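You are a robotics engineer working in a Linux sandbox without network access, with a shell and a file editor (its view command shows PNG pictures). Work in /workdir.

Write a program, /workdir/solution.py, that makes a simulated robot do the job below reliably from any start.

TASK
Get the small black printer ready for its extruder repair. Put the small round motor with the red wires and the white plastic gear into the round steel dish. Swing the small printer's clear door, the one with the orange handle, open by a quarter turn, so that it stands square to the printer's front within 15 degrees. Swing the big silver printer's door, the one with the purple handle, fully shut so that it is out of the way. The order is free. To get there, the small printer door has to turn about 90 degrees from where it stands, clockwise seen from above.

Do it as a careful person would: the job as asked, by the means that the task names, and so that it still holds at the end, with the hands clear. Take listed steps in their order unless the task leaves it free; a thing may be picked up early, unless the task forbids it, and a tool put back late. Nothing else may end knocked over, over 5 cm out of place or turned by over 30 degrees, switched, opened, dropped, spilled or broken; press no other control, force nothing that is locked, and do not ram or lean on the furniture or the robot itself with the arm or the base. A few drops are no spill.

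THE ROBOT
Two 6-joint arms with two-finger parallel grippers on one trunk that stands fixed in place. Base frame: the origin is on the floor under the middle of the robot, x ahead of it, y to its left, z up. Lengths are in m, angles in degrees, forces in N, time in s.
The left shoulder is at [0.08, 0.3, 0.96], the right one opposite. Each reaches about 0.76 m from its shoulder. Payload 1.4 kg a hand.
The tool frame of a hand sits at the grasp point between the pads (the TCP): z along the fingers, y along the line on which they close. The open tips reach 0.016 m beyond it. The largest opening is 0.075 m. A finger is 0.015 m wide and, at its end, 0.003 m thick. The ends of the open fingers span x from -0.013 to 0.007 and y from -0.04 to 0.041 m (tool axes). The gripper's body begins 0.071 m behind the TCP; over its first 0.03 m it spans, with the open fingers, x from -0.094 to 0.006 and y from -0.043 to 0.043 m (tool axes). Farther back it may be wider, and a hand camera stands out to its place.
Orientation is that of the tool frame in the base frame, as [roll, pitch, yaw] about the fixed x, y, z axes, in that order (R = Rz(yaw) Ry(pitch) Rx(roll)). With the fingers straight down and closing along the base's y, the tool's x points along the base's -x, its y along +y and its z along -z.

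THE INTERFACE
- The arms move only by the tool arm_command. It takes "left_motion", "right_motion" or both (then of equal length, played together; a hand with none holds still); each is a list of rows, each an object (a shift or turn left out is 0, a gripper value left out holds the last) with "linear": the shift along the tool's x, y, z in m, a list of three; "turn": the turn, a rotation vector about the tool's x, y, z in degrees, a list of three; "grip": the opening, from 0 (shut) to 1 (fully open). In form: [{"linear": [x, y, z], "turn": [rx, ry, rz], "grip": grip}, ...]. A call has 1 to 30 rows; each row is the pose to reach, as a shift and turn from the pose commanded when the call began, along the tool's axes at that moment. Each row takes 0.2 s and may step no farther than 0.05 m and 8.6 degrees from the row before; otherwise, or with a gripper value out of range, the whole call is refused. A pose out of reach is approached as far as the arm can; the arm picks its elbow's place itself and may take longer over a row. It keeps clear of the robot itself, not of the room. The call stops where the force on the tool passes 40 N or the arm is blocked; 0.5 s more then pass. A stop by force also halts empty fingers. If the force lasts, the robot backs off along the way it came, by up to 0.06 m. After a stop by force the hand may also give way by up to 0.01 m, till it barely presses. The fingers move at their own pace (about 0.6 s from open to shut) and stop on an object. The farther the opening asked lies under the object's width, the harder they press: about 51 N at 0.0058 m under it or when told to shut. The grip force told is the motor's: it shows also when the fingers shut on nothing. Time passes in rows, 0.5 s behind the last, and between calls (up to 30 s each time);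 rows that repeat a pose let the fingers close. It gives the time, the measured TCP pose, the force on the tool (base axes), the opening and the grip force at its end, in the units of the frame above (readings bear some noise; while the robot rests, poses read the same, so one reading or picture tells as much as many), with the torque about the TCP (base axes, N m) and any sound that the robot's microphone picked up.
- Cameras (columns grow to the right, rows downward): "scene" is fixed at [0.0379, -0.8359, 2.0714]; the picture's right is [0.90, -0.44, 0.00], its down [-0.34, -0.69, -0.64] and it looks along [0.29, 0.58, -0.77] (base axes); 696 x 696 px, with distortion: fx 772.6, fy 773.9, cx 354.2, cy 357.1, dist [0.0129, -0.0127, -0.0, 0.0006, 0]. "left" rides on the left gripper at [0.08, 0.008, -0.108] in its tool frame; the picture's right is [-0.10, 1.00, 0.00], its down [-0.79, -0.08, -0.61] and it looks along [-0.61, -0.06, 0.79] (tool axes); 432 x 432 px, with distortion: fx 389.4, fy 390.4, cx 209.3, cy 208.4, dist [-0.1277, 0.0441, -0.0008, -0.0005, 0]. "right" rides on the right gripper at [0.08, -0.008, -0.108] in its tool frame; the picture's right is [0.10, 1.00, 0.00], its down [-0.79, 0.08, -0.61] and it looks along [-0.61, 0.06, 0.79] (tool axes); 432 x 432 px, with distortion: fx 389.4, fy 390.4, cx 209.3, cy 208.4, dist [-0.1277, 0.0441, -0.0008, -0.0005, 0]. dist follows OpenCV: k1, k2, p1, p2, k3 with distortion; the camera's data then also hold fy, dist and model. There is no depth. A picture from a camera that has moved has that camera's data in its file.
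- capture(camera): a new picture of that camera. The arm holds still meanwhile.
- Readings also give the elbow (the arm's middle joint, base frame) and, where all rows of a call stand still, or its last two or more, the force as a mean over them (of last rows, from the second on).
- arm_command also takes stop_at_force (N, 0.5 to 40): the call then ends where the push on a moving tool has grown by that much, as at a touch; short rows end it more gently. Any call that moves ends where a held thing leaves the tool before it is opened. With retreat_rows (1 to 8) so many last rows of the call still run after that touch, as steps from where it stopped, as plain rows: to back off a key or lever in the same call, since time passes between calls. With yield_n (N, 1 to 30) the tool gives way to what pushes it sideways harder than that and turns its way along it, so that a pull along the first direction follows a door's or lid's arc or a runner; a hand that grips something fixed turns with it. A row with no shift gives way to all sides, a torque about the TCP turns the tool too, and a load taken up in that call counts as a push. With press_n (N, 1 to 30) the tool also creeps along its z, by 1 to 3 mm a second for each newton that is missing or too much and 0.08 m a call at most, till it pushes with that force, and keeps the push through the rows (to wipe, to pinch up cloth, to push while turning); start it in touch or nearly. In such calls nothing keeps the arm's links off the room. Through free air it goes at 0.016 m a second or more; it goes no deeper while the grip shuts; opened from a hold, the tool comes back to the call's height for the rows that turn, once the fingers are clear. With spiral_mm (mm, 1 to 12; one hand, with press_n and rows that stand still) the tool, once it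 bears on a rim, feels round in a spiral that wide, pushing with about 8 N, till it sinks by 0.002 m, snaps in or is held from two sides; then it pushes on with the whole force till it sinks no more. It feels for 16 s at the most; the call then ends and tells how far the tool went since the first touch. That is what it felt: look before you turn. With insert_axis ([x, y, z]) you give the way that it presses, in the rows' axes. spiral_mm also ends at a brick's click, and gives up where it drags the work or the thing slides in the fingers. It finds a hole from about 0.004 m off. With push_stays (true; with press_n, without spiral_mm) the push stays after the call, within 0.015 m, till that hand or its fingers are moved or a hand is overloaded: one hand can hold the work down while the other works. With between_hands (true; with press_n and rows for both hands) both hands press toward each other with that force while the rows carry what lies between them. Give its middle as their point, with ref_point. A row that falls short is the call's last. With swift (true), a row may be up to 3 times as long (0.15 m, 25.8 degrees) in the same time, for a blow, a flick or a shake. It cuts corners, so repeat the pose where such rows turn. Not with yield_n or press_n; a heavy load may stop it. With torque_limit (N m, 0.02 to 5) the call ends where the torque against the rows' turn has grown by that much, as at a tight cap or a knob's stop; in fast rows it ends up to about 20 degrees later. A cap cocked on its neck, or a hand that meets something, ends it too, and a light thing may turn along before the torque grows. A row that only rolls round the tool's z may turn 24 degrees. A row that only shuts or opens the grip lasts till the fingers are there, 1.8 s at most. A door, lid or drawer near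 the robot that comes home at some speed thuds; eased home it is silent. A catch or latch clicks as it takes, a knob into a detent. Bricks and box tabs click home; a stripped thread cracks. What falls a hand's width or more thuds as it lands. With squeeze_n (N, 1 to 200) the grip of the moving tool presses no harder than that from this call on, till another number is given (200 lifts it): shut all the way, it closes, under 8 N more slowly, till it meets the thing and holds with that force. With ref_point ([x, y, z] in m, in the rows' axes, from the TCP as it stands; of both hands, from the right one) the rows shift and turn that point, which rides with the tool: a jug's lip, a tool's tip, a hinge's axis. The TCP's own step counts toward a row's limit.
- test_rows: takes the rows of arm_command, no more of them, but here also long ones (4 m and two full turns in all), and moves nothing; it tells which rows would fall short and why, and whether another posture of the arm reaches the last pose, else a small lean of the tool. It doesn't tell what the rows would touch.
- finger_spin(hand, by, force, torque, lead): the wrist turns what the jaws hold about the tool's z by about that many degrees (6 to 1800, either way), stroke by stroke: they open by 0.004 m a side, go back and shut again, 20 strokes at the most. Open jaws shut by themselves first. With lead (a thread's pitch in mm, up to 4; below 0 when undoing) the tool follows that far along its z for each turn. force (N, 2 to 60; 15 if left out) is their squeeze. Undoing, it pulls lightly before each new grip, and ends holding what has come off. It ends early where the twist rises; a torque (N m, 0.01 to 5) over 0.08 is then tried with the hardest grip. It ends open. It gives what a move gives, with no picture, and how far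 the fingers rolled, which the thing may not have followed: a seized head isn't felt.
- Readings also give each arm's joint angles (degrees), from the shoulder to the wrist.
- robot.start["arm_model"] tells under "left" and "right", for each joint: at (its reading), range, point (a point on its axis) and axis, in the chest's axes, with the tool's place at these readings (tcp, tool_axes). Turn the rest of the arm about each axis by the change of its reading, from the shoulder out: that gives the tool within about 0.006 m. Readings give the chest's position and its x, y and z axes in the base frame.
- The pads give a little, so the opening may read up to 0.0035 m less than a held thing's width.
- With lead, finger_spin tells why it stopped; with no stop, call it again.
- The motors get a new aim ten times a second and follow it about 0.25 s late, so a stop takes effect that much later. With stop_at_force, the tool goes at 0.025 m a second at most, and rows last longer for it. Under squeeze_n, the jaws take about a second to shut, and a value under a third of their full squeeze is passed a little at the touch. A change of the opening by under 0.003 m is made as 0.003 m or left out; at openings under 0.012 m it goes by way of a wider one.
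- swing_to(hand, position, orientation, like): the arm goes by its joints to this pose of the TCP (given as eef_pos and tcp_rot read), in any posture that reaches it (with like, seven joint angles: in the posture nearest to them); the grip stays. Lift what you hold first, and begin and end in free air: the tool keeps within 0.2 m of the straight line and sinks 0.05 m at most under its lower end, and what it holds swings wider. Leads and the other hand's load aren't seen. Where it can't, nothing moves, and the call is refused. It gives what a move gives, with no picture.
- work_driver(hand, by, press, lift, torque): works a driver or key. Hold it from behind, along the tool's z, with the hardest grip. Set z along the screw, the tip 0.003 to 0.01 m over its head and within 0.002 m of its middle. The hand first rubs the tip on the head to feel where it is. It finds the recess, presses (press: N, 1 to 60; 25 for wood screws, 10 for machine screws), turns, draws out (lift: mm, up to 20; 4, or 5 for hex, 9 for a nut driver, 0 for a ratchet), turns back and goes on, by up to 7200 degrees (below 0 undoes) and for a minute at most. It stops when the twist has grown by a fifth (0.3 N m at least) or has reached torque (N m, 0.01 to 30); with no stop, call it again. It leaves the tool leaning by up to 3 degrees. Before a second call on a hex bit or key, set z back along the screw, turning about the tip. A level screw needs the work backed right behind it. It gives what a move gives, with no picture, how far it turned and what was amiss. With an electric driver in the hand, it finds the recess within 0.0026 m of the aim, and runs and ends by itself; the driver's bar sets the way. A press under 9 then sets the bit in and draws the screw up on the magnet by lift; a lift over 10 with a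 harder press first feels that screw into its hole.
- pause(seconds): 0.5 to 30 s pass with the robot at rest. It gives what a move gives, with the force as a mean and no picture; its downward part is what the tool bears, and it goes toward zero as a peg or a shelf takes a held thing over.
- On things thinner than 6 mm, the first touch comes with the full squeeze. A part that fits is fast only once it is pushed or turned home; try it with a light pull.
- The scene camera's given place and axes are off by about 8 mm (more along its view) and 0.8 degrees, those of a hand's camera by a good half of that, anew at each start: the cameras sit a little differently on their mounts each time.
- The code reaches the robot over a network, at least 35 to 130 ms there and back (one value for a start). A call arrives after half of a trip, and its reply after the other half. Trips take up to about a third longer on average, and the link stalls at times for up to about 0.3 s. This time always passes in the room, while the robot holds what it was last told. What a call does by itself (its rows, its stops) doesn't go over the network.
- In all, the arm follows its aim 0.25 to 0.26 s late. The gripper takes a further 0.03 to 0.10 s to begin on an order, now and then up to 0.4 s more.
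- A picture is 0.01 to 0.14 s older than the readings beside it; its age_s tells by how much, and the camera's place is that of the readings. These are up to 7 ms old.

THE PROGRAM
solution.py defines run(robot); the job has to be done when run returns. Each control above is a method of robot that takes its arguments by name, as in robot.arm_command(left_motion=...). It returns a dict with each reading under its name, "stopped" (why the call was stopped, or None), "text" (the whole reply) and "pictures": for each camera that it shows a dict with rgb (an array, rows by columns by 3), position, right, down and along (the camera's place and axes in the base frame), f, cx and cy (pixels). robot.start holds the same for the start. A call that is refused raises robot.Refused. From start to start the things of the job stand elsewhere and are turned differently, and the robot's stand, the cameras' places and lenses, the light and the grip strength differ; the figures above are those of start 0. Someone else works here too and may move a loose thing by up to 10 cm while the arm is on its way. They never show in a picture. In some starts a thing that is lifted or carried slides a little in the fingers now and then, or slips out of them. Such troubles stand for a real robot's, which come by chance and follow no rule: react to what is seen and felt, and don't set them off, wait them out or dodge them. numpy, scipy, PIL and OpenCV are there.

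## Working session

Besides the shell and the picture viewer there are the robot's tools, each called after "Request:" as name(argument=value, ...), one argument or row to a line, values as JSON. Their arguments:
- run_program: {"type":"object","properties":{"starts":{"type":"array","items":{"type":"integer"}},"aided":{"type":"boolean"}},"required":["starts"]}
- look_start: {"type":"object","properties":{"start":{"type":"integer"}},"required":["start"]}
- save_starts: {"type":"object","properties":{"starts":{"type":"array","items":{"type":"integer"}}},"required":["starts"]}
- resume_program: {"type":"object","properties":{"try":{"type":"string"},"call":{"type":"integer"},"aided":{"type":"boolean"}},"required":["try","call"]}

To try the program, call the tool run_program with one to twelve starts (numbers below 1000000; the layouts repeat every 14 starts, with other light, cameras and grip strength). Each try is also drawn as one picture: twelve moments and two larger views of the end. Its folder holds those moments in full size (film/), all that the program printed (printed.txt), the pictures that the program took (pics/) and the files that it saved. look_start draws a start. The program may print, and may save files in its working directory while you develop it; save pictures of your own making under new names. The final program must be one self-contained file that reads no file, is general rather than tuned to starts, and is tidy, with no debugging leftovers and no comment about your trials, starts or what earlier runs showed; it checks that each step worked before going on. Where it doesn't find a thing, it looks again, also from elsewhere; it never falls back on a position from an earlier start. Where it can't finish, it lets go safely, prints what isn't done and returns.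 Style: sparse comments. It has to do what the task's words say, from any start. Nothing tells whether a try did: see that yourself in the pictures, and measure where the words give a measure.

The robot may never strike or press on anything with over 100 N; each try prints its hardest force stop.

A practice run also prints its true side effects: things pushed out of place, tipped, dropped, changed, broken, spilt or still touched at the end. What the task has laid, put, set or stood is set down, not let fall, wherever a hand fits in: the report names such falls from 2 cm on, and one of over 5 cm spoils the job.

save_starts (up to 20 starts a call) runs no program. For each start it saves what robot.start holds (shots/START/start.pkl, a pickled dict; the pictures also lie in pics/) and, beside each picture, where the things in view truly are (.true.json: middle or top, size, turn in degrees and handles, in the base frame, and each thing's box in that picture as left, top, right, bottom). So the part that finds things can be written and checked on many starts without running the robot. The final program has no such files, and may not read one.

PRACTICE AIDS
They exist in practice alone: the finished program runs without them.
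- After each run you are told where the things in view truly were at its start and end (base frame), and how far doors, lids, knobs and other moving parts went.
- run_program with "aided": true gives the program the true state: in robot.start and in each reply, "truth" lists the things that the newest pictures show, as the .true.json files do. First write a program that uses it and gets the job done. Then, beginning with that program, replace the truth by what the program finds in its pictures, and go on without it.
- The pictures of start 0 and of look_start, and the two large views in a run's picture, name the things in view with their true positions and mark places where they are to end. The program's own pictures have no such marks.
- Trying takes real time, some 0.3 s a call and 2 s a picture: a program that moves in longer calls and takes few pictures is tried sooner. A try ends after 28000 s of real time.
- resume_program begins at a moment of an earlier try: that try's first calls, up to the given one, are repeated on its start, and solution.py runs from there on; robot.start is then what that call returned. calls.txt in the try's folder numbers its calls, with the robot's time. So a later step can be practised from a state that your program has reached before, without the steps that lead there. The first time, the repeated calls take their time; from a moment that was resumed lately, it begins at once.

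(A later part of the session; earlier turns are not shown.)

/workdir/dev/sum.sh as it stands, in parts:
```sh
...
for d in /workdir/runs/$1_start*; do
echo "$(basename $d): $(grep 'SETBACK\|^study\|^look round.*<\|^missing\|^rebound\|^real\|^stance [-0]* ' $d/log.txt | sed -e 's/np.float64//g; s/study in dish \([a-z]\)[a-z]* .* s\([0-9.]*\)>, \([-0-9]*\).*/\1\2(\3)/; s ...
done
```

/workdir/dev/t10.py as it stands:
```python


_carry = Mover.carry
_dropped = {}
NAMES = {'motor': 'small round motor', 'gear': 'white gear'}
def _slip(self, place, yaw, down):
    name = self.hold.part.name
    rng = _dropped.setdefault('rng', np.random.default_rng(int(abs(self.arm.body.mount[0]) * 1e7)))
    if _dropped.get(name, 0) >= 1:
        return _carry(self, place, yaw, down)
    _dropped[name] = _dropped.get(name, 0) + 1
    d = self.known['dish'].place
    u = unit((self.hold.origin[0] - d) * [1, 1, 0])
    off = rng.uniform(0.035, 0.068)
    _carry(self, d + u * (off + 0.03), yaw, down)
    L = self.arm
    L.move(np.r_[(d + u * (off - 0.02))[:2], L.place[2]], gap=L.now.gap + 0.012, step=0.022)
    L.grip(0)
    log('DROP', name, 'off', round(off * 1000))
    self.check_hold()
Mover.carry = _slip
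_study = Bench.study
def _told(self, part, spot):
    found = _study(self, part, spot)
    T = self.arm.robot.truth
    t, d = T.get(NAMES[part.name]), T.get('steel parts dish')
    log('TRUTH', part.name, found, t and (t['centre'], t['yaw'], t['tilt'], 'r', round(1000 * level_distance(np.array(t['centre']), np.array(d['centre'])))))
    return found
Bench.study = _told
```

Request:
run_program(
  starts=[14,15,16,17,18,19,33,30],
  aided=true,
)

```text
start 14: the program ran to its end; ended at 307 s after 210 calls; force stops 0; side effects: none; picture: runs/016_start14/film.png
truly, at the start (base frame, m): small round motor middle [0.483, 0.139, 0.76], turned -37.0 degrees; steel parts dish middle [0.39, 0.231, 0.766], turned 140.0 degrees; white gear middle [0.267, 0.283, 0.757], turned -53.0 degrees; small printer door middle [0.762, 0.281, 1.002], turned to 0.0 degrees (shut 0.0, open 115.0); big printer door middle [0.682, -0.415, 1.038], turned to 70.0 degrees (shut 0.0, open 160.0); glue stick middle [0.414, 0.428, 0.798], turned -45.0 degrees; label maker power button middle [0.569, 0.354, 0.79], slid to -0.0 (shut 0.0, open 0.002); label maker middle [0.582, 0.322, 0.775], turned -31.0 degrees; printed block middle [0.417, 0.502, 0.76], turned -45.0 degrees; label maker print button middle [0.617, 0.325, 0.79], slid to -0.0 (shut 0.0, open 0.002); steel drive gear middle [0.586, 0.171, 0.754], turned -15.0 degrees; printer print button middle [0.64, -0.223, 0.796], slid to -0.0 (shut 0.0, open 0.002); printer heat button middle [0.654, -0.237, 0.796], slid to -0.0 (shut 0.0, open 0.002); printed block middle [0.361, 0.559, 0.76], turned -45.0 degrees; printer home button middle [0.669, -0.251, 0.796], slid to -0.0 (shut 0.0, open 0.002); purple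 spacer middle [0.62, 0.17, 0.753], turned -3.0 degrees
truly, at the end (base frame, m): small round motor middle [0.389, 0.239, 0.771], turned -13.0 degrees; steel parts dish middle [0.39, 0.231, 0.766], turned 140.0 degrees; white gear middle [0.396, 0.264, 0.768], turned 61.0 degrees; small printer door middle [0.585, 0.274, 1.002], turned to 88.0 degrees (shut 0.0, open 115.0); big printer door middle [0.697, -0.22, 1.038], turned to 0.0 degrees (shut 0.0, open 160.0); glue stick middle [0.414, 0.428, 0.798], turned -45.0 degrees; printed block middle [0.417, 0.502, 0.76], turned -45.0 degrees; printed block middle [0.361, 0.559, 0.76], turned -45.0 degrees; threaded rod middle [0.643, -0.102, 0.95], turned to -0.0 degrees (shut 0.0, open 360.0); label maker power button middle [0.569, 0.354, 0.79], slid to -0.0 (shut 0.0, open 0.002); printer print button middle [0.64, -0.223, 0.796], slid to -0.0 (shut 0.0, open 0.002); printer heat button middle [0.654, -0.237, 0.796], slid to -0.0 (shut 0.0, open 0.002); printer home button middle [0.669, -0.251, 0.796], slid to -0.0 (shut 0.0, open 0.002); label maker middle [0.582, 0.322, 0.775], turned -31.0 degrees; press handle middle [0.312, 0.708, 0.954], slid to -0.0 (shut 0.0, open 0.058); printer bed button middle [0.683, -0.264, 0.796], slid to -0.0 (shut 0.0, open 0.002)
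truly, parts that move: small printer door turns from 0 (shut) to 115 (open) degrees: 0 at the start, 0 to 88 on the way, 88 at the end; big printer door turns from 0 (shut) to 160 (open) degrees: 70 at the start, -0 to 70.1 on the way, 0 at the end; label maker power button slides from 0 (shut) to 2 (open) mm: -0 at the start, -0 to -0 on the way, -0 at the end; label maker print button slides from 0 (shut) to 2 (open) mm: -0 at the start, -0 to -0 on the way, -0 at the end; printer print button slides from 0 (shut) to 2 (open) mm: -0 at the start, -0 to -0 on the way, -0 at the end; printer heat button slides from 0 (shut) to 2 (open) mm: -0 at the start, -0 to -0 on the way, -0 at the end; printer home button slides from 0 (shut) to 2 (open) mm: -0 at the start, -0 to -0 on the way, -0 at the end; printer bed button slides from 0 (shut) to 2 (open) mm: -0 at the start, -0 to -0 on the way, -0 at the end

start 15: the program ran to its end; ended at 636 s after 406 calls; force stops 0; side effects: white gear was dropped, not set down; white gear was let fall 12 cm into its place; picture: runs/016_start15/film.png
truly, at the start (base frame, m): small round motor middle [0.455, 0.083, 0.76], turned 102.0 degrees; steel parts dish middle [0.396, 0.233, 0.766], turned 41.0 degrees; white gear middle [0.258, 0.393, 0.757], turned 98.0 degrees; small printer door middle [0.762, 0.281, 1.002], turned to 0.0 degrees (shut 0.0, open 115.0); big printer door middle [0.682, -0.415, 1.038], turned to 70.0 degrees (shut 0.0, open 160.0); glue stick middle [0.414, 0.428, 0.798], turned -45.0 degrees; label maker power button middle [0.569, 0.354, 0.79], slid to -0.0 (shut 0.0, open 0.002); label maker middle [0.582, 0.322, 0.775], turned -31.0 degrees; printed block middle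 [0.417, 0.502, 0.76], turned -45.0 degrees; label maker print button middle [0.617, 0.325, 0.79], slid to -0.0 (shut 0.0, open 0.002); steel drive gear middle [0.586, 0.171, 0.754], turned -15.0 degrees; printer print button middle [0.64, -0.223, 0.796], slid to -0.0 (shut 0.0, open 0.002); printer heat button middle [0.654, -0.237, 0.796], slid to -0.0 (shut 0.0, open 0.002); printed block middle [0.361, 0.559, 0.76], turned -45.0 degrees; purple spacer middle [0.62, 0.17, 0.753], turned -3.0 degrees; printer home button middle [0.669, -0.251, 0.796], slid to -0.0 (shut 0.0, open 0.002)
truly, at the end (base frame, m): small round motor middle [0.388, 0.235, 0.771], turned 82.0 degrees; steel parts dish middle [0.396, 0.233, 0.766], turned 41.0 degrees; white gear middle [0.484, 0.114, 0.763], turned 113.0 degrees; small printer door middle [0.581, 0.277, 1.002], turned to 90.2 degrees (shut 0.0, open 115.0); big printer door middle [0.697, -0.22, 1.038], turned to 0.0 degrees (shut 0.0, open 160.0); glue stick middle [0.414, 0.428, 0.798], turned -45.0 degrees; printed block middle [0.417, 0.502, 0.76], turned -45.0 degrees; printed block middle [0.361, 0.559, 0.76], turned -45.0 degrees; label maker middle [0.582, 0.322, 0.775], turned -31.0 degrees; label maker print button middle [0.617, 0.325, 0.79], slid to -0.0 (shut 0.0, open 0.002); threaded rod middle [0.643, -0.102, 0.95], turned to -0.0 degrees (shut 0.0, open 360.0); press handle middle [0.312, 0.708, 0.954], slid to -0.0 (shut 0.0, open 0.058); printer print button middle [0.64, -0.223, 0.796], slid to -0.0 (shut 0.0, open 0.002); pliers middle [0.218, 0.612, 0.758], turned -41.0 degrees; printer heat button middle [0.654, -0.237, 0.796], slid to -0.0 (shut 0.0, open 0.002); failed print middle [0.426,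 0.621, 0.756], turned -70.0 degrees
truly, parts that move: small printer door turns from 0 (shut) to 115 (open) degrees: 0 at the start, 0 to 90.2 on the way, 90.2 at the end; big printer door turns from 0 (shut) to 160 (open) degrees: 70 at the start, -0 to 70.5 on the way, 0 at the end; label maker power button slides from 0 (shut) to 2 (open) mm: -0 at the start, -0 to -0 on the way, -0 at the end; label maker print button slides from 0 (shut) to 2 (open) mm: -0 at the start, -0 to -0 on the way, -0 at the end; printer print button slides from 0 (shut) to 2 (open) mm: -0 at the start, -0 to -0 on the way, -0 at the end; printer heat button slides from 0 (shut) to 2 (open) mm: -0 at the start, -0 to -0 on the way, -0 at the end; printer home button slides from 0 (shut) to 2 (open) mm: -0 at the start, -0 to -0 on the way, -0 at the end; press handle slides from 0 (shut) to 58 (open) mm: -0 at the start, -0 to -0 on the way, -0 at the end
Not done: the gear is not seen to lie in the dish (the gear is not to be seen).

start 16: the program ran to its end; ended at 310 s after 208 calls; force stops 0; side effects: none; picture: runs/016_start16/film.png
truly, at the start (base frame, m): small round motor middle [0.425, 0.129, 0.76], turned -143.0 degrees; steel parts dish middle [0.32, 0.186, 0.766], turned -140.0 degrees; white gear middle [0.253, 0.49, 0.757], turned 116.0 degrees; small printer door middle [0.727, 0.316, 1.002], turned to 0.0 degrees (shut 0.0, open 115.0); big printer door middle [0.646, -0.379, 1.038], turned to 70.0 degrees (shut 0.0, open 160.0); glue stick middle [0.378, 0.463, 0.798], turned -45.0 degrees; label maker power button middle [0.533, 0.389, 0.79], slid to -0.0 (shut 0.0, open 0.002); label maker middle [0.547, 0.357, 0.775],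 turned -31.0 degrees; label maker print button middle [0.582, 0.36, 0.79], slid to -0.0 (shut 0.0, open 0.002); steel drive gear middle [0.551, 0.206, 0.754], turned -15.0 degrees; printer print button middle [0.604, -0.188, 0.796], slid to -0.0 (shut 0.0, open 0.002); purple spacer middle [0.584, 0.205, 0.753], turned -3.0 degrees; printer heat button middle [0.619, -0.202, 0.796], slid to -0.0 (shut 0.0, open 0.002); 34 mm screw middle [0.514, 0.112, 0.752], turned 96.0 degrees; shim ring middle [0.506, 0.106, 0.75], turned -35.0 degrees; printer home button middle [0.633, -0.215, 0.796], slid to -0.0 (shut 0.0, open 0.002)
truly, at the end (base frame, m): small printer door middle [0.547, 0.311, 1.002], turned to 89.6 degrees (shut 0.0, open 115.0); big printer door middle [0.662, -0.185, 1.038], turned to 0.0 degrees (shut 0.0, open 160.0); glue stick middle [0.378, 0.463, 0.798], turned -45.0 degrees; label maker power button middle [0.533, 0.389, 0.79], slid to -0.0 (shut 0.0, open 0.002); filament end middle [0.314, 0.534, 0.752], turned -37.0 degrees; printed block middle [0.382, 0.537, 0.76], turned -45.0 degrees; printer print button middle [0.604, -0.188, 0.796], slid to -0.0 (shut 0.0, open 0.002); printer heat button middle [0.619, -0.202, 0.796], slid to -0.0 (shut 0.0, open 0.002); threaded rod middle [0.607, -0.067, 0.95], turned to -0.0 degrees (shut 0.0, open 360.0); label maker middle [0.547, 0.357, 0.775], turned -31.0 degrees; printer home button middle [0.633, -0.215, 0.796], slid to -0.0 (shut 0.0, open 0.002); label maker print button middle [0.582, 0.36, 0.79], slid to -0.0 (shut 0.0, open 0.002); printed block middle [0.325, 0.594, 0.76], turned -45.0 degrees; printer bed button middle [0.648, -0.229, 0.796], slid to -0.0 (shut 0.0, open 0.002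); printer light button middle [0.663, -0.243, 0.796], slid to -0.0 (shut 0.0, open 0.002); purple spacer middle [0.584, 0.205, 0.753], turned -3.0 degrees
truly, parts that move: small printer door turns from 0 (shut) to 115 (open) degrees: 0 at the start, 0 to 89.6 on the way, 89.6 at the end; big printer door turns from 0 (shut) to 160 (open) degrees: 70 at the start, -0 to 70.4 on the way, 0 at the end; label maker power button slides from 0 (shut) to 2 (open) mm: -0 at the start, -0 to -0 on the way, -0 at the end; label maker print button slides from 0 (shut) to 2 (open) mm: -0 at the start, -0 to -0 on the way, -0 at the end; printer print button slides from 0 (shut) to 2 (open) mm: -0 at the start, -0 to -0 on the way, -0 at the end; printer heat button slides from 0 (shut) to 2 (open) mm: -0 at the start, -0 to -0 on the way, -0 at the end; printer home button slides from 0 (shut) to 2 (open) mm: -0 at the start, -0 to -0 on the way, -0 at the end; printer bed button slides from 0 (shut) to 2 (open) mm: -0 at the start, -0 to -0 on the way, -0 at the end

start 17: the program ran to its end; ended at 318 s after 223 calls; force stops 1, the hardest at 40 N; side effects: none; picture: runs/016_start17/film.png
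truly, at the start (base frame, m): small round motor middle [0.412, 0.025, 0.76], turned -149.0 degrees; steel parts dish middle [0.291, 0.151, 0.766], turned 84.0 degrees; white gear middle [0.328, 0.332, 0.757], turned 127.0 degrees; small printer door middle [0.762, 0.21, 1.002], turned to 0.0 degrees (shut 0.0, open 115.0); big printer door middle [0.682, -0.485, 1.038], turned to 70.0 degrees (shut 0.0, open 160.0); glue stick middle [0.414, 0.357, 0.798], turned -45.0 degrees; large brass insert middle [0.417, 0.431, 0.772], slid to 0.0 (shut 0.0, open 0.006); printed block middle [0.417, 0.431, 0.76], turned -45.0 degrees; filament end middle [0.349, 0.428, 0.752], turned -37.0 degrees; label maker power button middle [0.569, 0.283, 0.79], slid to -0.0 (shut 0.0, open 0.002); printed block middle [0.361, 0.488, 0.76], turned -45.0 degrees; label maker middle [0.582, 0.251, 0.775], turned -31.0 degrees; label maker print button middle [0.617, 0.254, 0.79], slid to -0.0 (shut 0.0, open 0.002); printer print button middle [0.64, -0.294, 0.796], slid to -0.0 (shut 0.0, open 0.002); printer heat button middle [0.654, -0.308, 0.796], slid to -0.0 (shut 0.0, open 0.002); brass standoff middle [0.536, -0.105, 0.752], turned -113.0 degrees
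truly, at the end (base frame, m): small round motor middle [0.291, 0.152, 0.771], turned -146.0 degrees; steel parts dish middle [0.291, 0.151, 0.766], turned 84.0 degrees; white gear middle [0.308, 0.129, 0.768], turned -25.0 degrees; small printer door middle [0.582, 0.205, 1.002], turned to 89.6 degrees (shut 0.0, open 115.0); big printer door middle [0.697, -0.291, 1.038], turned to 0.0 degrees (shut 0.0, open 160.0); glue stick middle [0.414, 0.357, 0.798], turned -45.0 degrees; filament end middle [0.349, 0.428, 0.752], turned -37.0 degrees; printed block middle [0.417, 0.431, 0.76], turned -45.0 degrees; printed block middle [0.361, 0.488, 0.76], turned -45.0 degrees; label maker power button middle [0.569, 0.283, 0.79], slid to -0.0 (shut 0.0, open 0.002); pliers middle [0.218, 0.542, 0.758], turned -41.0 degrees; threaded rod middle [0.643, -0.173, 0.95], turned to -0.0 degrees (shut 0.0, open 360.0); failed print middle [0.426, 0.55, 0.756], turned -70.0 degrees; label maker middle [0.582, 0.251, 0.775], turned -31.0 degrees; printer print button middle [0.64, -0.294, 0.796], slid to -0.0 (shut 0.0, open 0.002); insert press switch middle [0.377, 0.644, 0.792], turned to -12.0 degrees (shut -12.0, open 12.0)
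truly, parts that move: small printer door turns from 0 (shut) to 115 (open) degrees: 0 at the start, 0 to 89.6 on the way, 89.6 at the end; big printer door turns from 0 (shut) to 160 (open) degrees: 70 at the start, 0 to 70.3 on the way, 0 at the end; large brass insert slides from 0 (shut) to 6 (open) mm: 0 at the start, 0 to 0 on the way, 0 at the end; label maker power button slides from 0 (shut) to 2 (open) mm: -0 at the start, -0 to -0 on the way, -0 at the end; label maker print button slides from 0 (shut) to 2 (open) mm: -0 at the start, -0 to -0 on the way, -0 at the end; printer print button slides from 0 (shut) to 2 (open) mm: -0 at the start, -0 to -0 on the way, -0 at the end; printer heat button slides from 0 (shut) to 2 (open) mm: -0 at the start, -0 to -0 on the way, -0 at the end; threaded rod turns from 0 (shut) to 360 (open) degrees: -0 at the start, -0 to -0 on the way, -0 at the end

start 18: the program ran to its end; ended at 478 s after 305 calls; force stops 0; side effects: none; picture: runs/016_start18/film.png
truly, at the start (base frame, m): small round motor middle [0.442, 0.106, 0.76], turned 3.0 degrees; steel parts dish middle [0.354, 0.197, 0.766], turned -51.0 degrees; white gear middle [0.232, 0.322, 0.757], turned -158.0 degrees; small printer door middle [0.762, 0.281, 1.002], turned to 0.0 degrees (shut 0.0, open 115.0); big printer door middle [0.682, -0.415, 1.038], turned to 70.0 degrees (shut 0.0, open 160.0); glue stick middle [0.414, 0.428, 0.798], turned -45.0 degrees; label maker power button middle [0.569, 0.354, 0.79], slid to -0.0 (shut 0.0, open 0.002); label maker middle [0.582, 0.322, 0.775], turned -31.0 degrees; printed block middle [0.417, 0.502, 0.76], turned -45.0 degrees; label maker print button middle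 [0.617, 0.325, 0.79], slid to -0.0 (shut 0.0, open 0.002); filament end middle [0.349, 0.498, 0.752], turned -37.0 degrees; steel drive gear middle [0.586, 0.171, 0.754], turned -15.0 degrees; printer print button middle [0.64, -0.223, 0.796], slid to -0.0 (shut 0.0, open 0.002); printer heat button middle [0.654, -0.237, 0.796], slid to -0.0 (shut 0.0, open 0.002); printed block middle [0.361, 0.559, 0.76], turned -45.0 degrees; purple spacer middle [0.62, 0.17, 0.753], turned -3.0 degrees
truly, at the end (base frame, m): small round motor middle [0.362, 0.201, 0.771], turned 71.0 degrees; steel parts dish middle [0.349, 0.199, 0.766], turned -53.0 degrees; white gear middle [0.318, 0.206, 0.768], turned 171.0 degrees; small printer door middle [0.584, 0.274, 1.002], turned to 88.6 degrees (shut 0.0, open 115.0); big printer door middle [0.697, -0.22, 1.038], turned to 0.0 degrees (shut 0.0, open 160.0); glue stick middle [0.414, 0.428, 0.798], turned -45.0 degrees; filament end middle [0.349, 0.498, 0.752], turned -37.0 degrees; printed block middle [0.417, 0.502, 0.76], turned -45.0 degrees; printed block middle [0.361, 0.559, 0.76], turned -45.0 degrees; label maker power button middle [0.569, 0.354, 0.79], slid to -0.0 (shut 0.0, open 0.002); label maker middle [0.582, 0.322, 0.775], turned -31.0 degrees; label maker print button middle [0.617, 0.325, 0.79], slid to -0.0 (shut 0.0, open 0.002); press handle middle [0.312, 0.708, 0.954], slid to -0.0 (shut 0.0, open 0.058); threaded rod middle [0.643, -0.102, 0.95], turned to -0.0 degrees (shut 0.0, open 360.0); printer print button middle [0.64, -0.223, 0.796], slid to -0.0 (shut 0.0, open 0.002); pliers middle [0.218, 0.612, 0.758], turned -41.0 degrees
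truly, parts that move: small printer door turns from 0 (shut) to 115 (open) degrees: 0 at the start, 0 to 88.6 on the way, 88.6 at the end; big printer door turns from 0 (shut) to 160 (open) degrees: 70 at the start, -0 to 70.4 on the way, 0 at the end; label maker power button slides from 0 (shut) to 2 (open) mm: -0 at the start, -0 to -0 on the way, -0 at the end; label maker print button slides from 0 (shut) to 2 (open) mm: -0 at the start, -0 to -0 on the way, -0 at the end; printer print button slides from 0 (shut) to 2 (open) mm: -0 at the start, -0 to -0 on the way, -0 at the end; printer heat button slides from 0 (shut) to 2 (open) mm: -0 at the start, -0 to -0 on the way, -0 at the end; printer home button slides from 0 (shut) to 2 (open) mm: -0 at the start, -0 to -0 on the way, -0 at the end; press handle slides from 0 (shut) to 58 (open) mm: -0 at the start, -0 to -0 on the way, -0 at the end

start 19: the program ran to its end; ended at 358 s after 221 calls; force stops 0; side effects: none; picture: runs/016_start19/film.png
truly, at the start (base frame, m): small round motor middle [0.464, 0.023, 0.76], turned 85.0 degrees; steel parts dish middle [0.308, 0.176, 0.766], turned 156.0 degrees; white gear middle [0.297, 0.4, 0.757], turned 134.0 degrees; small printer door middle [0.762, 0.21, 1.002], turned to 0.0 degrees (shut 0.0, open 115.0); big printer door middle [0.682, -0.485, 1.038], turned to 70.0 degrees (shut 0.0, open 160.0); glue stick middle [0.414, 0.357, 0.798], turned -45.0 degrees; large brass insert middle [0.417, 0.431, 0.772], slid to 0.0 (shut 0.0, open 0.006); printed block middle [0.417, 0.431, 0.76], turned -45.0 degrees; filament end middle [0.349, 0.428, 0.752], turned -37.0 degrees; label maker power button middle [0.569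, 0.283, 0.79], slid to -0.0 (shut 0.0, open 0.002); printed block middle [0.361, 0.488, 0.76], turned -45.0 degrees; label maker middle [0.582, 0.251, 0.775], turned -31.0 degrees; label maker print button middle [0.617, 0.254, 0.79], slid to -0.0 (shut 0.0, open 0.002); printer print button middle [0.64, -0.294, 0.796], slid to -0.0 (shut 0.0, open 0.002); printer heat button middle [0.654, -0.308, 0.796], slid to -0.0 (shut 0.0, open 0.002); brass standoff middle [0.536, -0.105, 0.752], turned -113.0 degrees
truly, at the end (base frame, m): small printer door middle [0.583, 0.205, 1.002], turned to 89.3 degrees (shut 0.0, open 115.0); big printer door middle [0.697, -0.291, 1.038], turned to 0.0 degrees (shut 0.0, open 160.0); glue stick middle [0.414, 0.357, 0.798], turned -45.0 degrees; printed block middle [0.417, 0.431, 0.76], turned -45.0 degrees; printed block middle [0.361, 0.488, 0.76], turned -45.0 degrees; press handle middle [0.312, 0.637, 0.954], slid to -0.0 (shut 0.0, open 0.058); threaded rod middle [0.643, -0.173, 0.95], turned to -0.0 degrees (shut 0.0, open 360.0); pliers middle [0.218, 0.542, 0.758], turned -41.0 degrees; failed print middle [0.426, 0.55, 0.756], turned -70.0 degrees; printer print button middle [0.64, -0.294, 0.796], slid to -0.0 (shut 0.0, open 0.002); printer heat button middle [0.654, -0.308, 0.796], slid to -0.0 (shut 0.0, open 0.002); brass standoff middle [0.536, -0.105, 0.752], turned -113.0 degrees; iron's lead middle [0.315, 0.702, 0.972]; printer home button middle [0.669, -0.321, 0.796], slid to -0.0 (shut 0.0, open 0.002); 16 mm screw middle [0.52, -0.071, 0.752], turned -22.0 degrees; insert press switch middle [0.377, 0.644, 0.792], turned to -12.0 degrees (shut -12.0, open 12.0)
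truly, parts that move: small printer door turns from 0 (shut) to 115 (open) degrees: 0 at the start, 0 to 89.3 on the way, 89.3 at the end; big printer door turns from 0 (shut) to 160 (open) degrees: 70 at the start, -0 to 71 on the way, 0 at the end; large brass insert slides from 0 (shut) to 6 (open) mm: 0 at the start, 0 to 0 on the way, 0 at the end; label maker power button slides from 0 (shut) to 2 (open) mm: -0 at the start, -0 to -0 on the way, -0 at the end; label maker print button slides from 0 (shut) to 2 (open) mm: -0 at the start, -0 to -0 on the way, -0 at the end; printer print button slides from 0 (shut) to 2 (open) mm: -0 at the start, -0 to -0 on the way, -0 at the end; printer heat button slides from 0 (shut) to 2 (open) mm: -0 at the start, -0 to -0 on the way, -0 at the end; press handle slides from 0 (shut) to 58 (open) mm: -0 at the start, -0 to -0 on the way, -0 at the end

start 33: the program ran to its end; ended at 364 s after 214 calls; force stops 0; side effects: none; picture: runs/016_start33/film.png
truly, at the start (base frame, m): small round motor middle [0.464, 0.023, 0.76], turned 85.0 degrees; steel parts dish middle [0.308, 0.176, 0.766], turned 156.0 degrees; white gear middle [0.297, 0.4, 0.757], turned 134.0 degrees; small printer door middle [0.762, 0.21, 1.002], turned to 0.0 degrees (shut 0.0, open 115.0); big printer door middle [0.682, -0.485, 1.038], turned to 70.0 degrees (shut 0.0, open 160.0); glue stick middle [0.414, 0.357, 0.798], turned -45.0 degrees; large brass insert middle [0.417, 0.431, 0.772], slid to 0.0 (shut 0.0, open 0.006); printed block middle [0.417, 0.431, 0.76], turned -45.0 degrees; filament end middle [0.349, 0.428, 0.752], turned -37.0 degrees; label maker power button middle [0.569, 0.283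, 0.79], slid to -0.0 (shut 0.0, open 0.002); printed block middle [0.361, 0.488, 0.76], turned -45.0 degrees; label maker middle [0.582, 0.251, 0.775], turned -31.0 degrees; label maker print button middle [0.617, 0.254, 0.79], slid to -0.0 (shut 0.0, open 0.002); printer print button middle [0.64, -0.294, 0.796], slid to -0.0 (shut 0.0, open 0.002); printer heat button middle [0.654, -0.308, 0.796], slid to -0.0 (shut 0.0, open 0.002); failed print middle [0.426, 0.55, 0.756], turned -70.0 degrees
truly, at the end (base frame, m): steel parts dish middle [0.307, 0.176, 0.766], turned 155.0 degrees; small printer door middle [0.581, 0.206, 1.002], turned to 90.3 degrees (shut 0.0, open 115.0); big printer door middle [0.697, -0.291, 1.038], turned to 0.0 degrees (shut 0.0, open 160.0); glue stick middle [0.414, 0.357, 0.798], turned -45.0 degrees; filament end middle [0.349, 0.428, 0.752], turned -37.0 degrees; printed block middle [0.417, 0.431, 0.76], turned -45.0 degrees; printed block middle [0.361, 0.488, 0.76], turned -45.0 degrees; press handle middle [0.312, 0.637, 0.954], slid to -0.0 (shut 0.0, open 0.058); pliers middle [0.218, 0.542, 0.758], turned -41.0 degrees; printer print button middle [0.64, -0.294, 0.796], slid to -0.0 (shut 0.0, open 0.002); failed print middle [0.426, 0.55, 0.756], turned -70.0 degrees; printer heat button middle [0.654, -0.308, 0.796], slid to -0.0 (shut 0.0, open 0.002); brass standoff middle [0.536, -0.105, 0.752], turned -113.0 degrees; printer home button middle [0.669, -0.321, 0.796], slid to -0.0 (shut 0.0, open 0.002); iron's lead middle [0.315, 0.702, 0.972]; label maker middle [0.582, 0.251, 0.775], turned -31.0 degrees
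truly, parts that move: small printer door turns from 0 (shut) to 115 (open) degrees: 0 at the start, 0 to 90.3 on the way, 90.3 at the end; big printer door turns from 0 (shut) to 160 (open) degrees: 70 at the start, -0 to 70.9 on the way, 0 at the end; large brass insert slides from 0 (shut) to 6 (open) mm: 0 at the start, 0 to 0 on the way, 0 at the end; label maker power button slides from 0 (shut) to 2 (open) mm: -0 at the start, -0 to -0 on the way, -0 at the end; label maker print button slides from 0 (shut) to 2 (open) mm: -0 at the start, -0 to -0 on the way, -0 at the end; printer print button slides from 0 (shut) to 2 (open) mm: -0 at the start, -0 to -0 on the way, -0 at the end; printer heat button slides from 0 (shut) to 2 (open) mm: -0 at the start, -0 to -0 on the way, -0 at the end; press handle slides from 0 (shut) to 58 (open) mm: -0 at the start, -0 to -0 on the way, -0 at the end

start 30: the program ran to its end; ended at 451 s after 274 calls; force stops 0; side effects: white gear was let fall 4 cm into its place; picture: runs/016_start30/film.png
truly, at the start (base frame, m): small round motor middle [0.425, 0.129, 0.76], turned -143.0 degrees; steel parts dish middle [0.32, 0.186, 0.766], turned -140.0 degrees; white gear middle [0.253, 0.49, 0.757], turned 116.0 degrees; small printer door middle [0.727, 0.316, 1.002], turned to 0.0 degrees (shut 0.0, open 115.0); big printer door middle [0.646, -0.379, 1.038], turned to 70.0 degrees (shut 0.0, open 160.0); glue stick middle [0.378, 0.463, 0.798], turned -45.0 degrees; label maker power button middle [0.533, 0.389, 0.79], slid to -0.0 (shut 0.0, open 0.002); label maker middle [0.547, 0.357, 0.775], turned -31.0 degrees; label maker print button middle [0.582, 0.36, 0.79], slid to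 -0.0 (shut 0.0, open 0.002); steel drive gear middle [0.551, 0.206, 0.754], turned -15.0 degrees; steel pin middle [0.554, 0.186, 0.751], turned -25.0 degrees; steel pin middle [0.547, 0.173, 0.751], turned -55.0 degrees; purple spacer middle [0.584, 0.205, 0.753], turned -3.0 degrees; printer print button middle [0.604, -0.188, 0.796], slid to -0.0 (shut 0.0, open 0.002); printer heat button middle [0.619, -0.202, 0.796], slid to -0.0 (shut 0.0, open 0.002); 10 mm screw middle [0.537, 0.126, 0.752], turned -59.0 degrees
truly, at the end (base frame, m): small round motor middle [0.326, 0.185, 0.771], turned -124.0 degrees; steel parts dish middle [0.32, 0.186, 0.766], turned -140.0 degrees; small printer door middle [0.544, 0.314, 1.002], turned to 91.2 degrees (shut 0.0, open 115.0); big printer door middle [0.662, -0.185, 1.038], turned to 0.0 degrees (shut 0.0, open 160.0); glue stick middle [0.378, 0.463, 0.798], turned -45.0 degrees; filament end middle [0.314, 0.534, 0.752], turned -37.0 degrees; label maker power button middle [0.533, 0.389, 0.79], slid to -0.0 (shut 0.0, open 0.002); printed block middle [0.382, 0.537, 0.76], turned -45.0 degrees; printer print button middle [0.604, -0.188, 0.796], slid to -0.0 (shut 0.0, open 0.002); threaded rod middle [0.607, -0.067, 0.95], turned to -0.0 degrees (shut 0.0, open 360.0); printer heat button middle [0.619, -0.202, 0.796], slid to -0.0 (shut 0.0, open 0.002); label maker middle [0.547, 0.357, 0.775], turned -31.0 degrees; label maker print button middle [0.582, 0.36, 0.79], slid to -0.0 (shut 0.0, open 0.002); printer home button middle [0.633, -0.215, 0.796], slid to -0.0 (shut 0.0, open 0.002); printed block middle [0.325, 0.594, 0.76], turned -45.0 degrees; printer bed button middle [0.648, -0.229, 0.796],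 slid to -0.0 (shut 0.0, open 0.002)
truly, parts that move: small printer door turns from 0 (shut) to 115 (open) degrees: 0 at the start, 0 to 91.2 on the way, 91.2 at the end; big printer door turns from 0 (shut) to 160 (open) degrees: 70 at the start, -0 to 70.4 on the way, 0 at the end; label maker power button slides from 0 (shut) to 2 (open) mm: -0 at the start, -0 to -0 on the way, -0 at the end; label maker print button slides from 0 (shut) to 2 (open) mm: -0 at the start, -0 to -0 on the way, -0 at the end; printer print button slides from 0 (shut) to 2 (open) mm: -0 at the start, -0 to -0 on the way, -0 at the end; printer heat button slides from 0 (shut) to 2 (open) mm: -0 at the start, -0 to -0 on the way, -0 at the end; printer home button slides from 0 (shut) to 2 (open) mm: -0 at the start, -0 to -0 on the way, -0 at the end; large brass insert slides from 0 (shut) to 6 (open) mm: 0 at the start, 0 to 0 on the way, 0 at the end
Not done: the gear is not seen to lie in the dish (the gear is not where it was).
```

```bash
cd /workdir; for d in runs/016_*; do echo == $d; grep -n -E "DROP|TRUTH|SETBACK|^grasp|^look round .*<|left the tool|force on the tool" $d/log.txt | sed -e 's/np.float64//g; s/  */ /g' | cut -c1-170; done
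```

```text
== runs/016_start14
19:grasp motor 1.3 -17 80
34: [25] l t44.1 n2 at [452.2 163.4 814.3] lag [-1. -1. -4.6] [ 0.5 0.6 -0.1] yaw -17 dn 80 F [-0.7 0.7 -2. ] gap 6.1 stopped in row 2 (left hand): the held thing left th
35:SETBACK the left arm was stopped: stopped in row 2 (left hand): the held thing left the tool; the commanded pose is now the measured one
52:TRUTH motor <493.4 178.9 750.4 yaw -10 tilt 2 s0.61> ([0.485, 0.189, 0.76], -12.0, 0, 'r', 104)
53:grasp motor 0.1 9 90
90:TRUTH motor <397.0 226.6 761.7 yaw -11 tilt 0 s0.48> ([0.388, 0.237, 0.771], -12.0, 0, 'r', 6)
91:grasp gear 0.3 -53 90
109:DROP gear off 46
110:SETBACK the gear slipped out
128:TRUTH gear <325.4 293.8 761.9 yaw -91 tilt 112 s0.93> ([0.327, 0.304, 0.758], 89.0, 23, 'r', 96)
129:grasp gear 3.3 104 90
167:TRUTH gear <390.3 255.7 771.1 yaw -117 tilt 112 s0.81> ([0.396, 0.264, 0.768], 61.0, 27, 'r', 34)
178:TRUTH motor <398.2 228.0 761.8 yaw -11 tilt 0 s0.48> ([0.389, 0.239, 0.771], -13.0, 0, 'r', 8)
== runs/016_start15
32:grasp motor 0.1 -56 90
40:SETBACK the motor is not where it was
41:grasp motor 0.1 -55 90
47:SETBACK the motor is not where it was
48:grasp motor 0.1 -51 90
67:DROP motor off 63
68:SETBACK the motor slipped out
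85:TRUTH motor <476.6 182.9 752.3 yaw 103 tilt 9 s0.45> ([0.472, 0.163, 0.76], 102.0, 0, 'r', 103)
86:grasp motor 0.2 -56 90
124:TRUTH motor <397.5 251.1 759.2 yaw 84 tilt 8 s0.45> ([0.388, 0.235, 0.771], 82.0, 0, 'r', 8)
125:grasp gear 0.6 99 90
142:DROP gear off 40
143:SETBACK the gear slipped out
161:TRUTH gear <345.7 303.8 762.5 yaw -103 tilt 112 s0.88> ([0.351, 0.311, 0.758], 77.0, 23, 'r', 90)
162:grasp gear 7.1 106 90
175:SETBACK the fingers missed the gear
189:TRUTH gear <346.3 312.7 762.2 yaw -163 tilt 112 s0.87> ([0.36, 0.312, 0.757], 15.0, 22, 'r', 87)
190:grasp gear 8.3 33 90
201: [154] l t260.9 n2 at [338.4 309.9 775. ] lag [-2.7 0.6 2.5] [-0.1 0.4 0.1] yaw 33 dn 90 F [-0.6 0.3 -0.3] gap 2.5 stopped in row 1 (left hand): the held thing left t
202:SETBACK the left arm was stopped: stopped in row 1 (left hand): the held thing left the tool; the commanded pose is now the measured one
215:TRUTH gear None ([0.349, 0.29, 0.89], -45.0, 2, 'r', 74)
263:TRUTH gear None ([0.389, 0.217, 0.889], -57.0, 1, 'r', 17)
264:SETBACK the gear is not to be seen
312:TRUTH gear None ([0.391, 0.216, 0.89], -57.0, 1, 'r', 18)
313:SETBACK the gear is not to be seen
361:TRUTH gear None ([0.391, 0.218, 0.89], -57.0, 1, 'r', 16)
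362:SETBACK the gear is not to be seen
410:TRUTH gear None ([0.391, 0.217, 0.888], -57.0, 1, 'r', 17)
411:SETBACK the gear is not to be seen
459:TRUTH gear None ([0.391, 0.216, 0.889], -58.0, 1, 'r', 18)
460:SETBACK the gear is not to be seen
471:TRUTH motor <397.3 251.2 762.9 yaw 85 tilt 0 s0.46> ([0.388, 0.235, 0.771], 82.0, 0, 'r', 8)
== runs/016_start16
19:grasp motor 2.0 54 90
37:DROP motor off 36
38:SETBACK the motor slipped out
56:TRUTH motor <396.9 133.1 753.7 yaw -156 tilt 4 s0.62> ([0.411, 0.131, 0.76], -156.0, 0, 'r', 106)
57:grasp motor 10.6 -1 90
94:TRUTH motor <308.3 186.6 763.6 yaw -155 tilt 0 s0.51> ([0.322, 0.185, 0.771], -155.0, 0, 'r', 2)
95:grasp gear 0.6 116 90
113:DROP gear off 47
114:SETBACK the gear slipped out
131:TRUTH gear <328.2 293.6 754.1 yaw 9 tilt 0 s0.76> ([0.325, 0.296, 0.763], -8.0, 90, 'r', 110)
132:grasp gear 0.0 -1 90
169:TRUTH gear <337.2 161.6 765.3 yaw 11 tilt 0 s0.67> ([0.335, 0.164, 0.774], -179.0, 90, 'r', 27)
180:TRUTH motor <308.3 186.3 763.5 yaw -155 tilt 0 s0.52> ([0.322, 0.185, 0.771], -155.0, 0, 'r', 2)
== runs/016_start17
19:grasp motor 0.8 -125 90
37:DROP motor off 68
38:SETBACK the motor slipped out
55:TRUTH motor <335.3 75.1 751.8 yaw -148 tilt 3 s0.59> ([0.358, 0.078, 0.76], -149.0, 0, 'r', 99)
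56:grasp motor 10.2 -79 90
93:TRUTH motor <270.7 152.1 764.3 yaw -144 tilt 0 s0.49> ([0.294, 0.155, 0.771], -144.0, 0, 'r', 5)
94:grasp gear 0.4 -54 90
112:DROP gear off 54
113:SETBACK the gear slipped out
130:TRUTH gear <301.9 245.7 763.7 yaw -74 tilt 112 s0.91> ([0.305, 0.259, 0.758], 106.0, 23, 'r', 109)
131:grasp gear 1.6 97 90
170:TRUTH gear <290.9 128.8 775.3 yaw 162 tilt 112 s0.49> ([0.308, 0.129, 0.768], -25.0, 33, 'r', 28)
181:TRUTH motor <267.3 149.5 764.6 yaw -147 tilt 0 s0.49> ([0.291, 0.152, 0.771], -146.0, 0, 'r', 1)
297: [213] r t308.7 n4 at [ 574.3 -208.9 1041.6] lag [ -8.3 -11.7 1.8] [-0.6 -0.2 -1.6] yaw -1 dn 10 F [-0.5 0. -1. ] gap 11.9 stopped in row 4 (right hand): the force on
301:SETBACK the right arm was stopped: stopped in row 4 (right hand): the force on the tool passed its limit at 40 N (the readings are from after the stop); the commanded
== runs/016_start18
19:grasp motor 0.3 22 90
37:DROP motor off 62
38:SETBACK the motor slipped out
55:TRUTH motor <394.6 143.2 762.0 yaw 27 tilt 48 s0.52> ([0.398, 0.146, 0.779], 27.0, 45, 'r', 68)
56:grasp motor 15.9 -40 90
95:TRUTH motor <326.3 209.4 763.4 yaw 27 tilt 32 s0.47> ([0.325, 0.214, 0.784], 25.0, 28, 'r', 28)
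96:grasp motor 17.3 -39 90
134:TRUTH motor <351.7 188.4 758.8 yaw 46 tilt 0 s0.54> ([0.346, 0.191, 0.771], 44.0, 0, 'r', 9)
135:grasp gear 0.0 21 90
152:DROP gear off 42
153:SETBACK the gear slipped out
170:TRUTH gear <274.1 253.8 758.8 yaw -22 tilt 112 s0.84> ([0.274, 0.261, 0.758], 159.0, 24, 'r', 97)
171:grasp gear 6.1 -37 80
209:TRUTH gear None ([0.318, 0.206, 0.768], 171.0, 36, 'r', 32)
257:TRUTH gear None ([0.318, 0.206, 0.768], 171.0, 36, 'r', 32)
258:SETBACK the gear is not to be seen
306:TRUTH gear <318.9 199.0 769.2 yaw -8 tilt 112 s0.50> ([0.318, 0.206, 0.768], 171.0, 36, 'r', 32)
317:TRUTH motor <365.6 205.5 759.7 yaw 73 tilt 0 s0.58> ([0.362, 0.201, 0.771], 71.0, 0, 'r', 13)
== runs/016_start19
19:grasp motor 1.4 -73 80
37:DROP motor off 54
38:SETBACK the motor slipped out
55:TRUTH motor <370.1 113.3 755.7 yaw 112 tilt 3 s0.47> ([0.364, 0.098, 0.76], 111.0, 0, 'r', 96)
56:grasp motor 0.3 -46 90
94:TRUTH motor <311.3 188.4 762.8 yaw 112 tilt 8 s0.44> ([0.305, 0.175, 0.771], 112.0, 0, 'r', 3)
95:grasp gear 1.3 129 90
113:DROP gear off 51
114:SETBACK the gear slipped out
132:TRUTH gear <319.2 273.9 765.2 yaw -108 tilt 112 s0.88> ([0.318, 0.287, 0.758], 75.0, 23, 'r', 111)
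133:grasp gear 1.0 79 90
172:TRUTH gear <277.6 156.4 779.5 yaw -125 tilt 112 s0.48> ([0.286, 0.167, 0.768], 47.0, 23, 'r', 21)
183:TRUTH motor <308.4 188.1 766.9 yaw 112 tilt 0 s0.44> ([0.302, 0.173, 0.771], 109.0, 0, 'r', 4)
== runs/016_start30
19:grasp motor 2.0 54 90
37:DROP motor off 62
38:SETBACK the motor slipped out
56:TRUTH motor <415.0 120.0 750.2 yaw -123 tilt 3 s0.64> ([0.424, 0.127, 0.76], -123.0, 0, 'r', 120)
57:grasp motor 0.9 -97 90
94:TRUTH motor <316.7 178.8 758.7 yaw -125 tilt 0 s0.55> ([0.326, 0.185, 0.771], -124.0, 0, 'r', 6)
95:grasp gear 0.6 117 90
113:DROP gear off 42
114:SETBACK the gear slipped out
131:TRUTH gear <330.5 249.4 760.8 yaw 158 tilt 112 s0.77> ([0.334, 0.245, 0.758], -23.0, 23, 'r', 61)
132:grasp gear 24.8 89 90
137:SETBACK the gear is not where it was
151:TRUTH gear <330.3 249.7 761.8 yaw 157 tilt 112 s0.78> ([0.334, 0.245, 0.758], -23.0, 23, 'r', 61)
152:grasp gear 24.6 89 90
157:SETBACK the gear is not where it was
171:TRUTH gear <330.4 249.4 761.3 yaw 158 tilt 112 s0.75> ([0.334, 0.245, 0.758], -23.0, 23, 'r', 61)
172:grasp gear 25.2 89 90
177:SETBACK the gear is not where it was
191:TRUTH gear <330.6 249.4 761.6 yaw 156 tilt 112 s0.76> ([0.334, 0.245, 0.758], -23.0, 23, 'r', 61)
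192:grasp gear 24.8 89 90
197:SETBACK the gear is not where it was
211:TRUTH gear <330.5 249.6 762.0 yaw 157 tilt 112 s0.76> ([0.334, 0.245, 0.758], -23.0, 23, 'r', 61)
212:grasp gear 25.2 89 90
217:SETBACK the gear is not where it was
231:TRUTH gear <330.5 249.7 761.5 yaw 156 tilt 112 s0.78> ([0.334, 0.245, 0.758], -23.0, 23, 'r', 61)
232:grasp gear 24.4 89 90
237:SETBACK the gear is not where it was
251:TRUTH gear <330.5 249.5 761.5 yaw 157 tilt 112 s0.75> ([0.334, 0.245, 0.758], -23.0, 23, 'r', 61)
252:grasp gear 24.7 89 90
257:SETBACK the gear is not where it was
270:TRUTH motor <316.4 178.1 760.2 yaw -124 tilt 0 s0.54> ([0.326, 0.185, 0.771], -124.0, 0, 'r', 6)
== runs/016_start33
19:grasp motor 1.4 -71 80
37:DROP motor off 53
38:SETBACK the motor slipped out
55:TRUTH motor <397.6 121.1 761.7 yaw 140 tilt 4 s0.50> ([0.397, 0.096, 0.76], 137.0, 0, 'r', 120)
56:grasp motor 0.4 -18 90
94:TRUTH motor <312.4 195.5 766.4 yaw 120 tilt 6 s0.45> ([0.304, 0.173, 0.771], 117.0, 0, 'r', 5)
95:grasp gear 1.2 132 90
113:DROP gear off 36
114:SETBACK the gear slipped out
132:TRUTH gear <319.5 281.1 768.6 yaw -102 tilt 112 s0.88> ([0.318, 0.285, 0.758], 76.0, 23, 'r', 109)
133:grasp gear 0.7 76 90
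172:TRUTH gear <275.3 162.8 771.6 yaw -149 tilt 112 s0.48> ([0.29, 0.166, 0.775], 73.0, 10, 'r', 20)
184:TRUTH motor <312.4 195.5 766.5 yaw 119 tilt 5 s0.46> ([0.304, 0.173, 0.771], 115.0, 0, 'r', 4)
```

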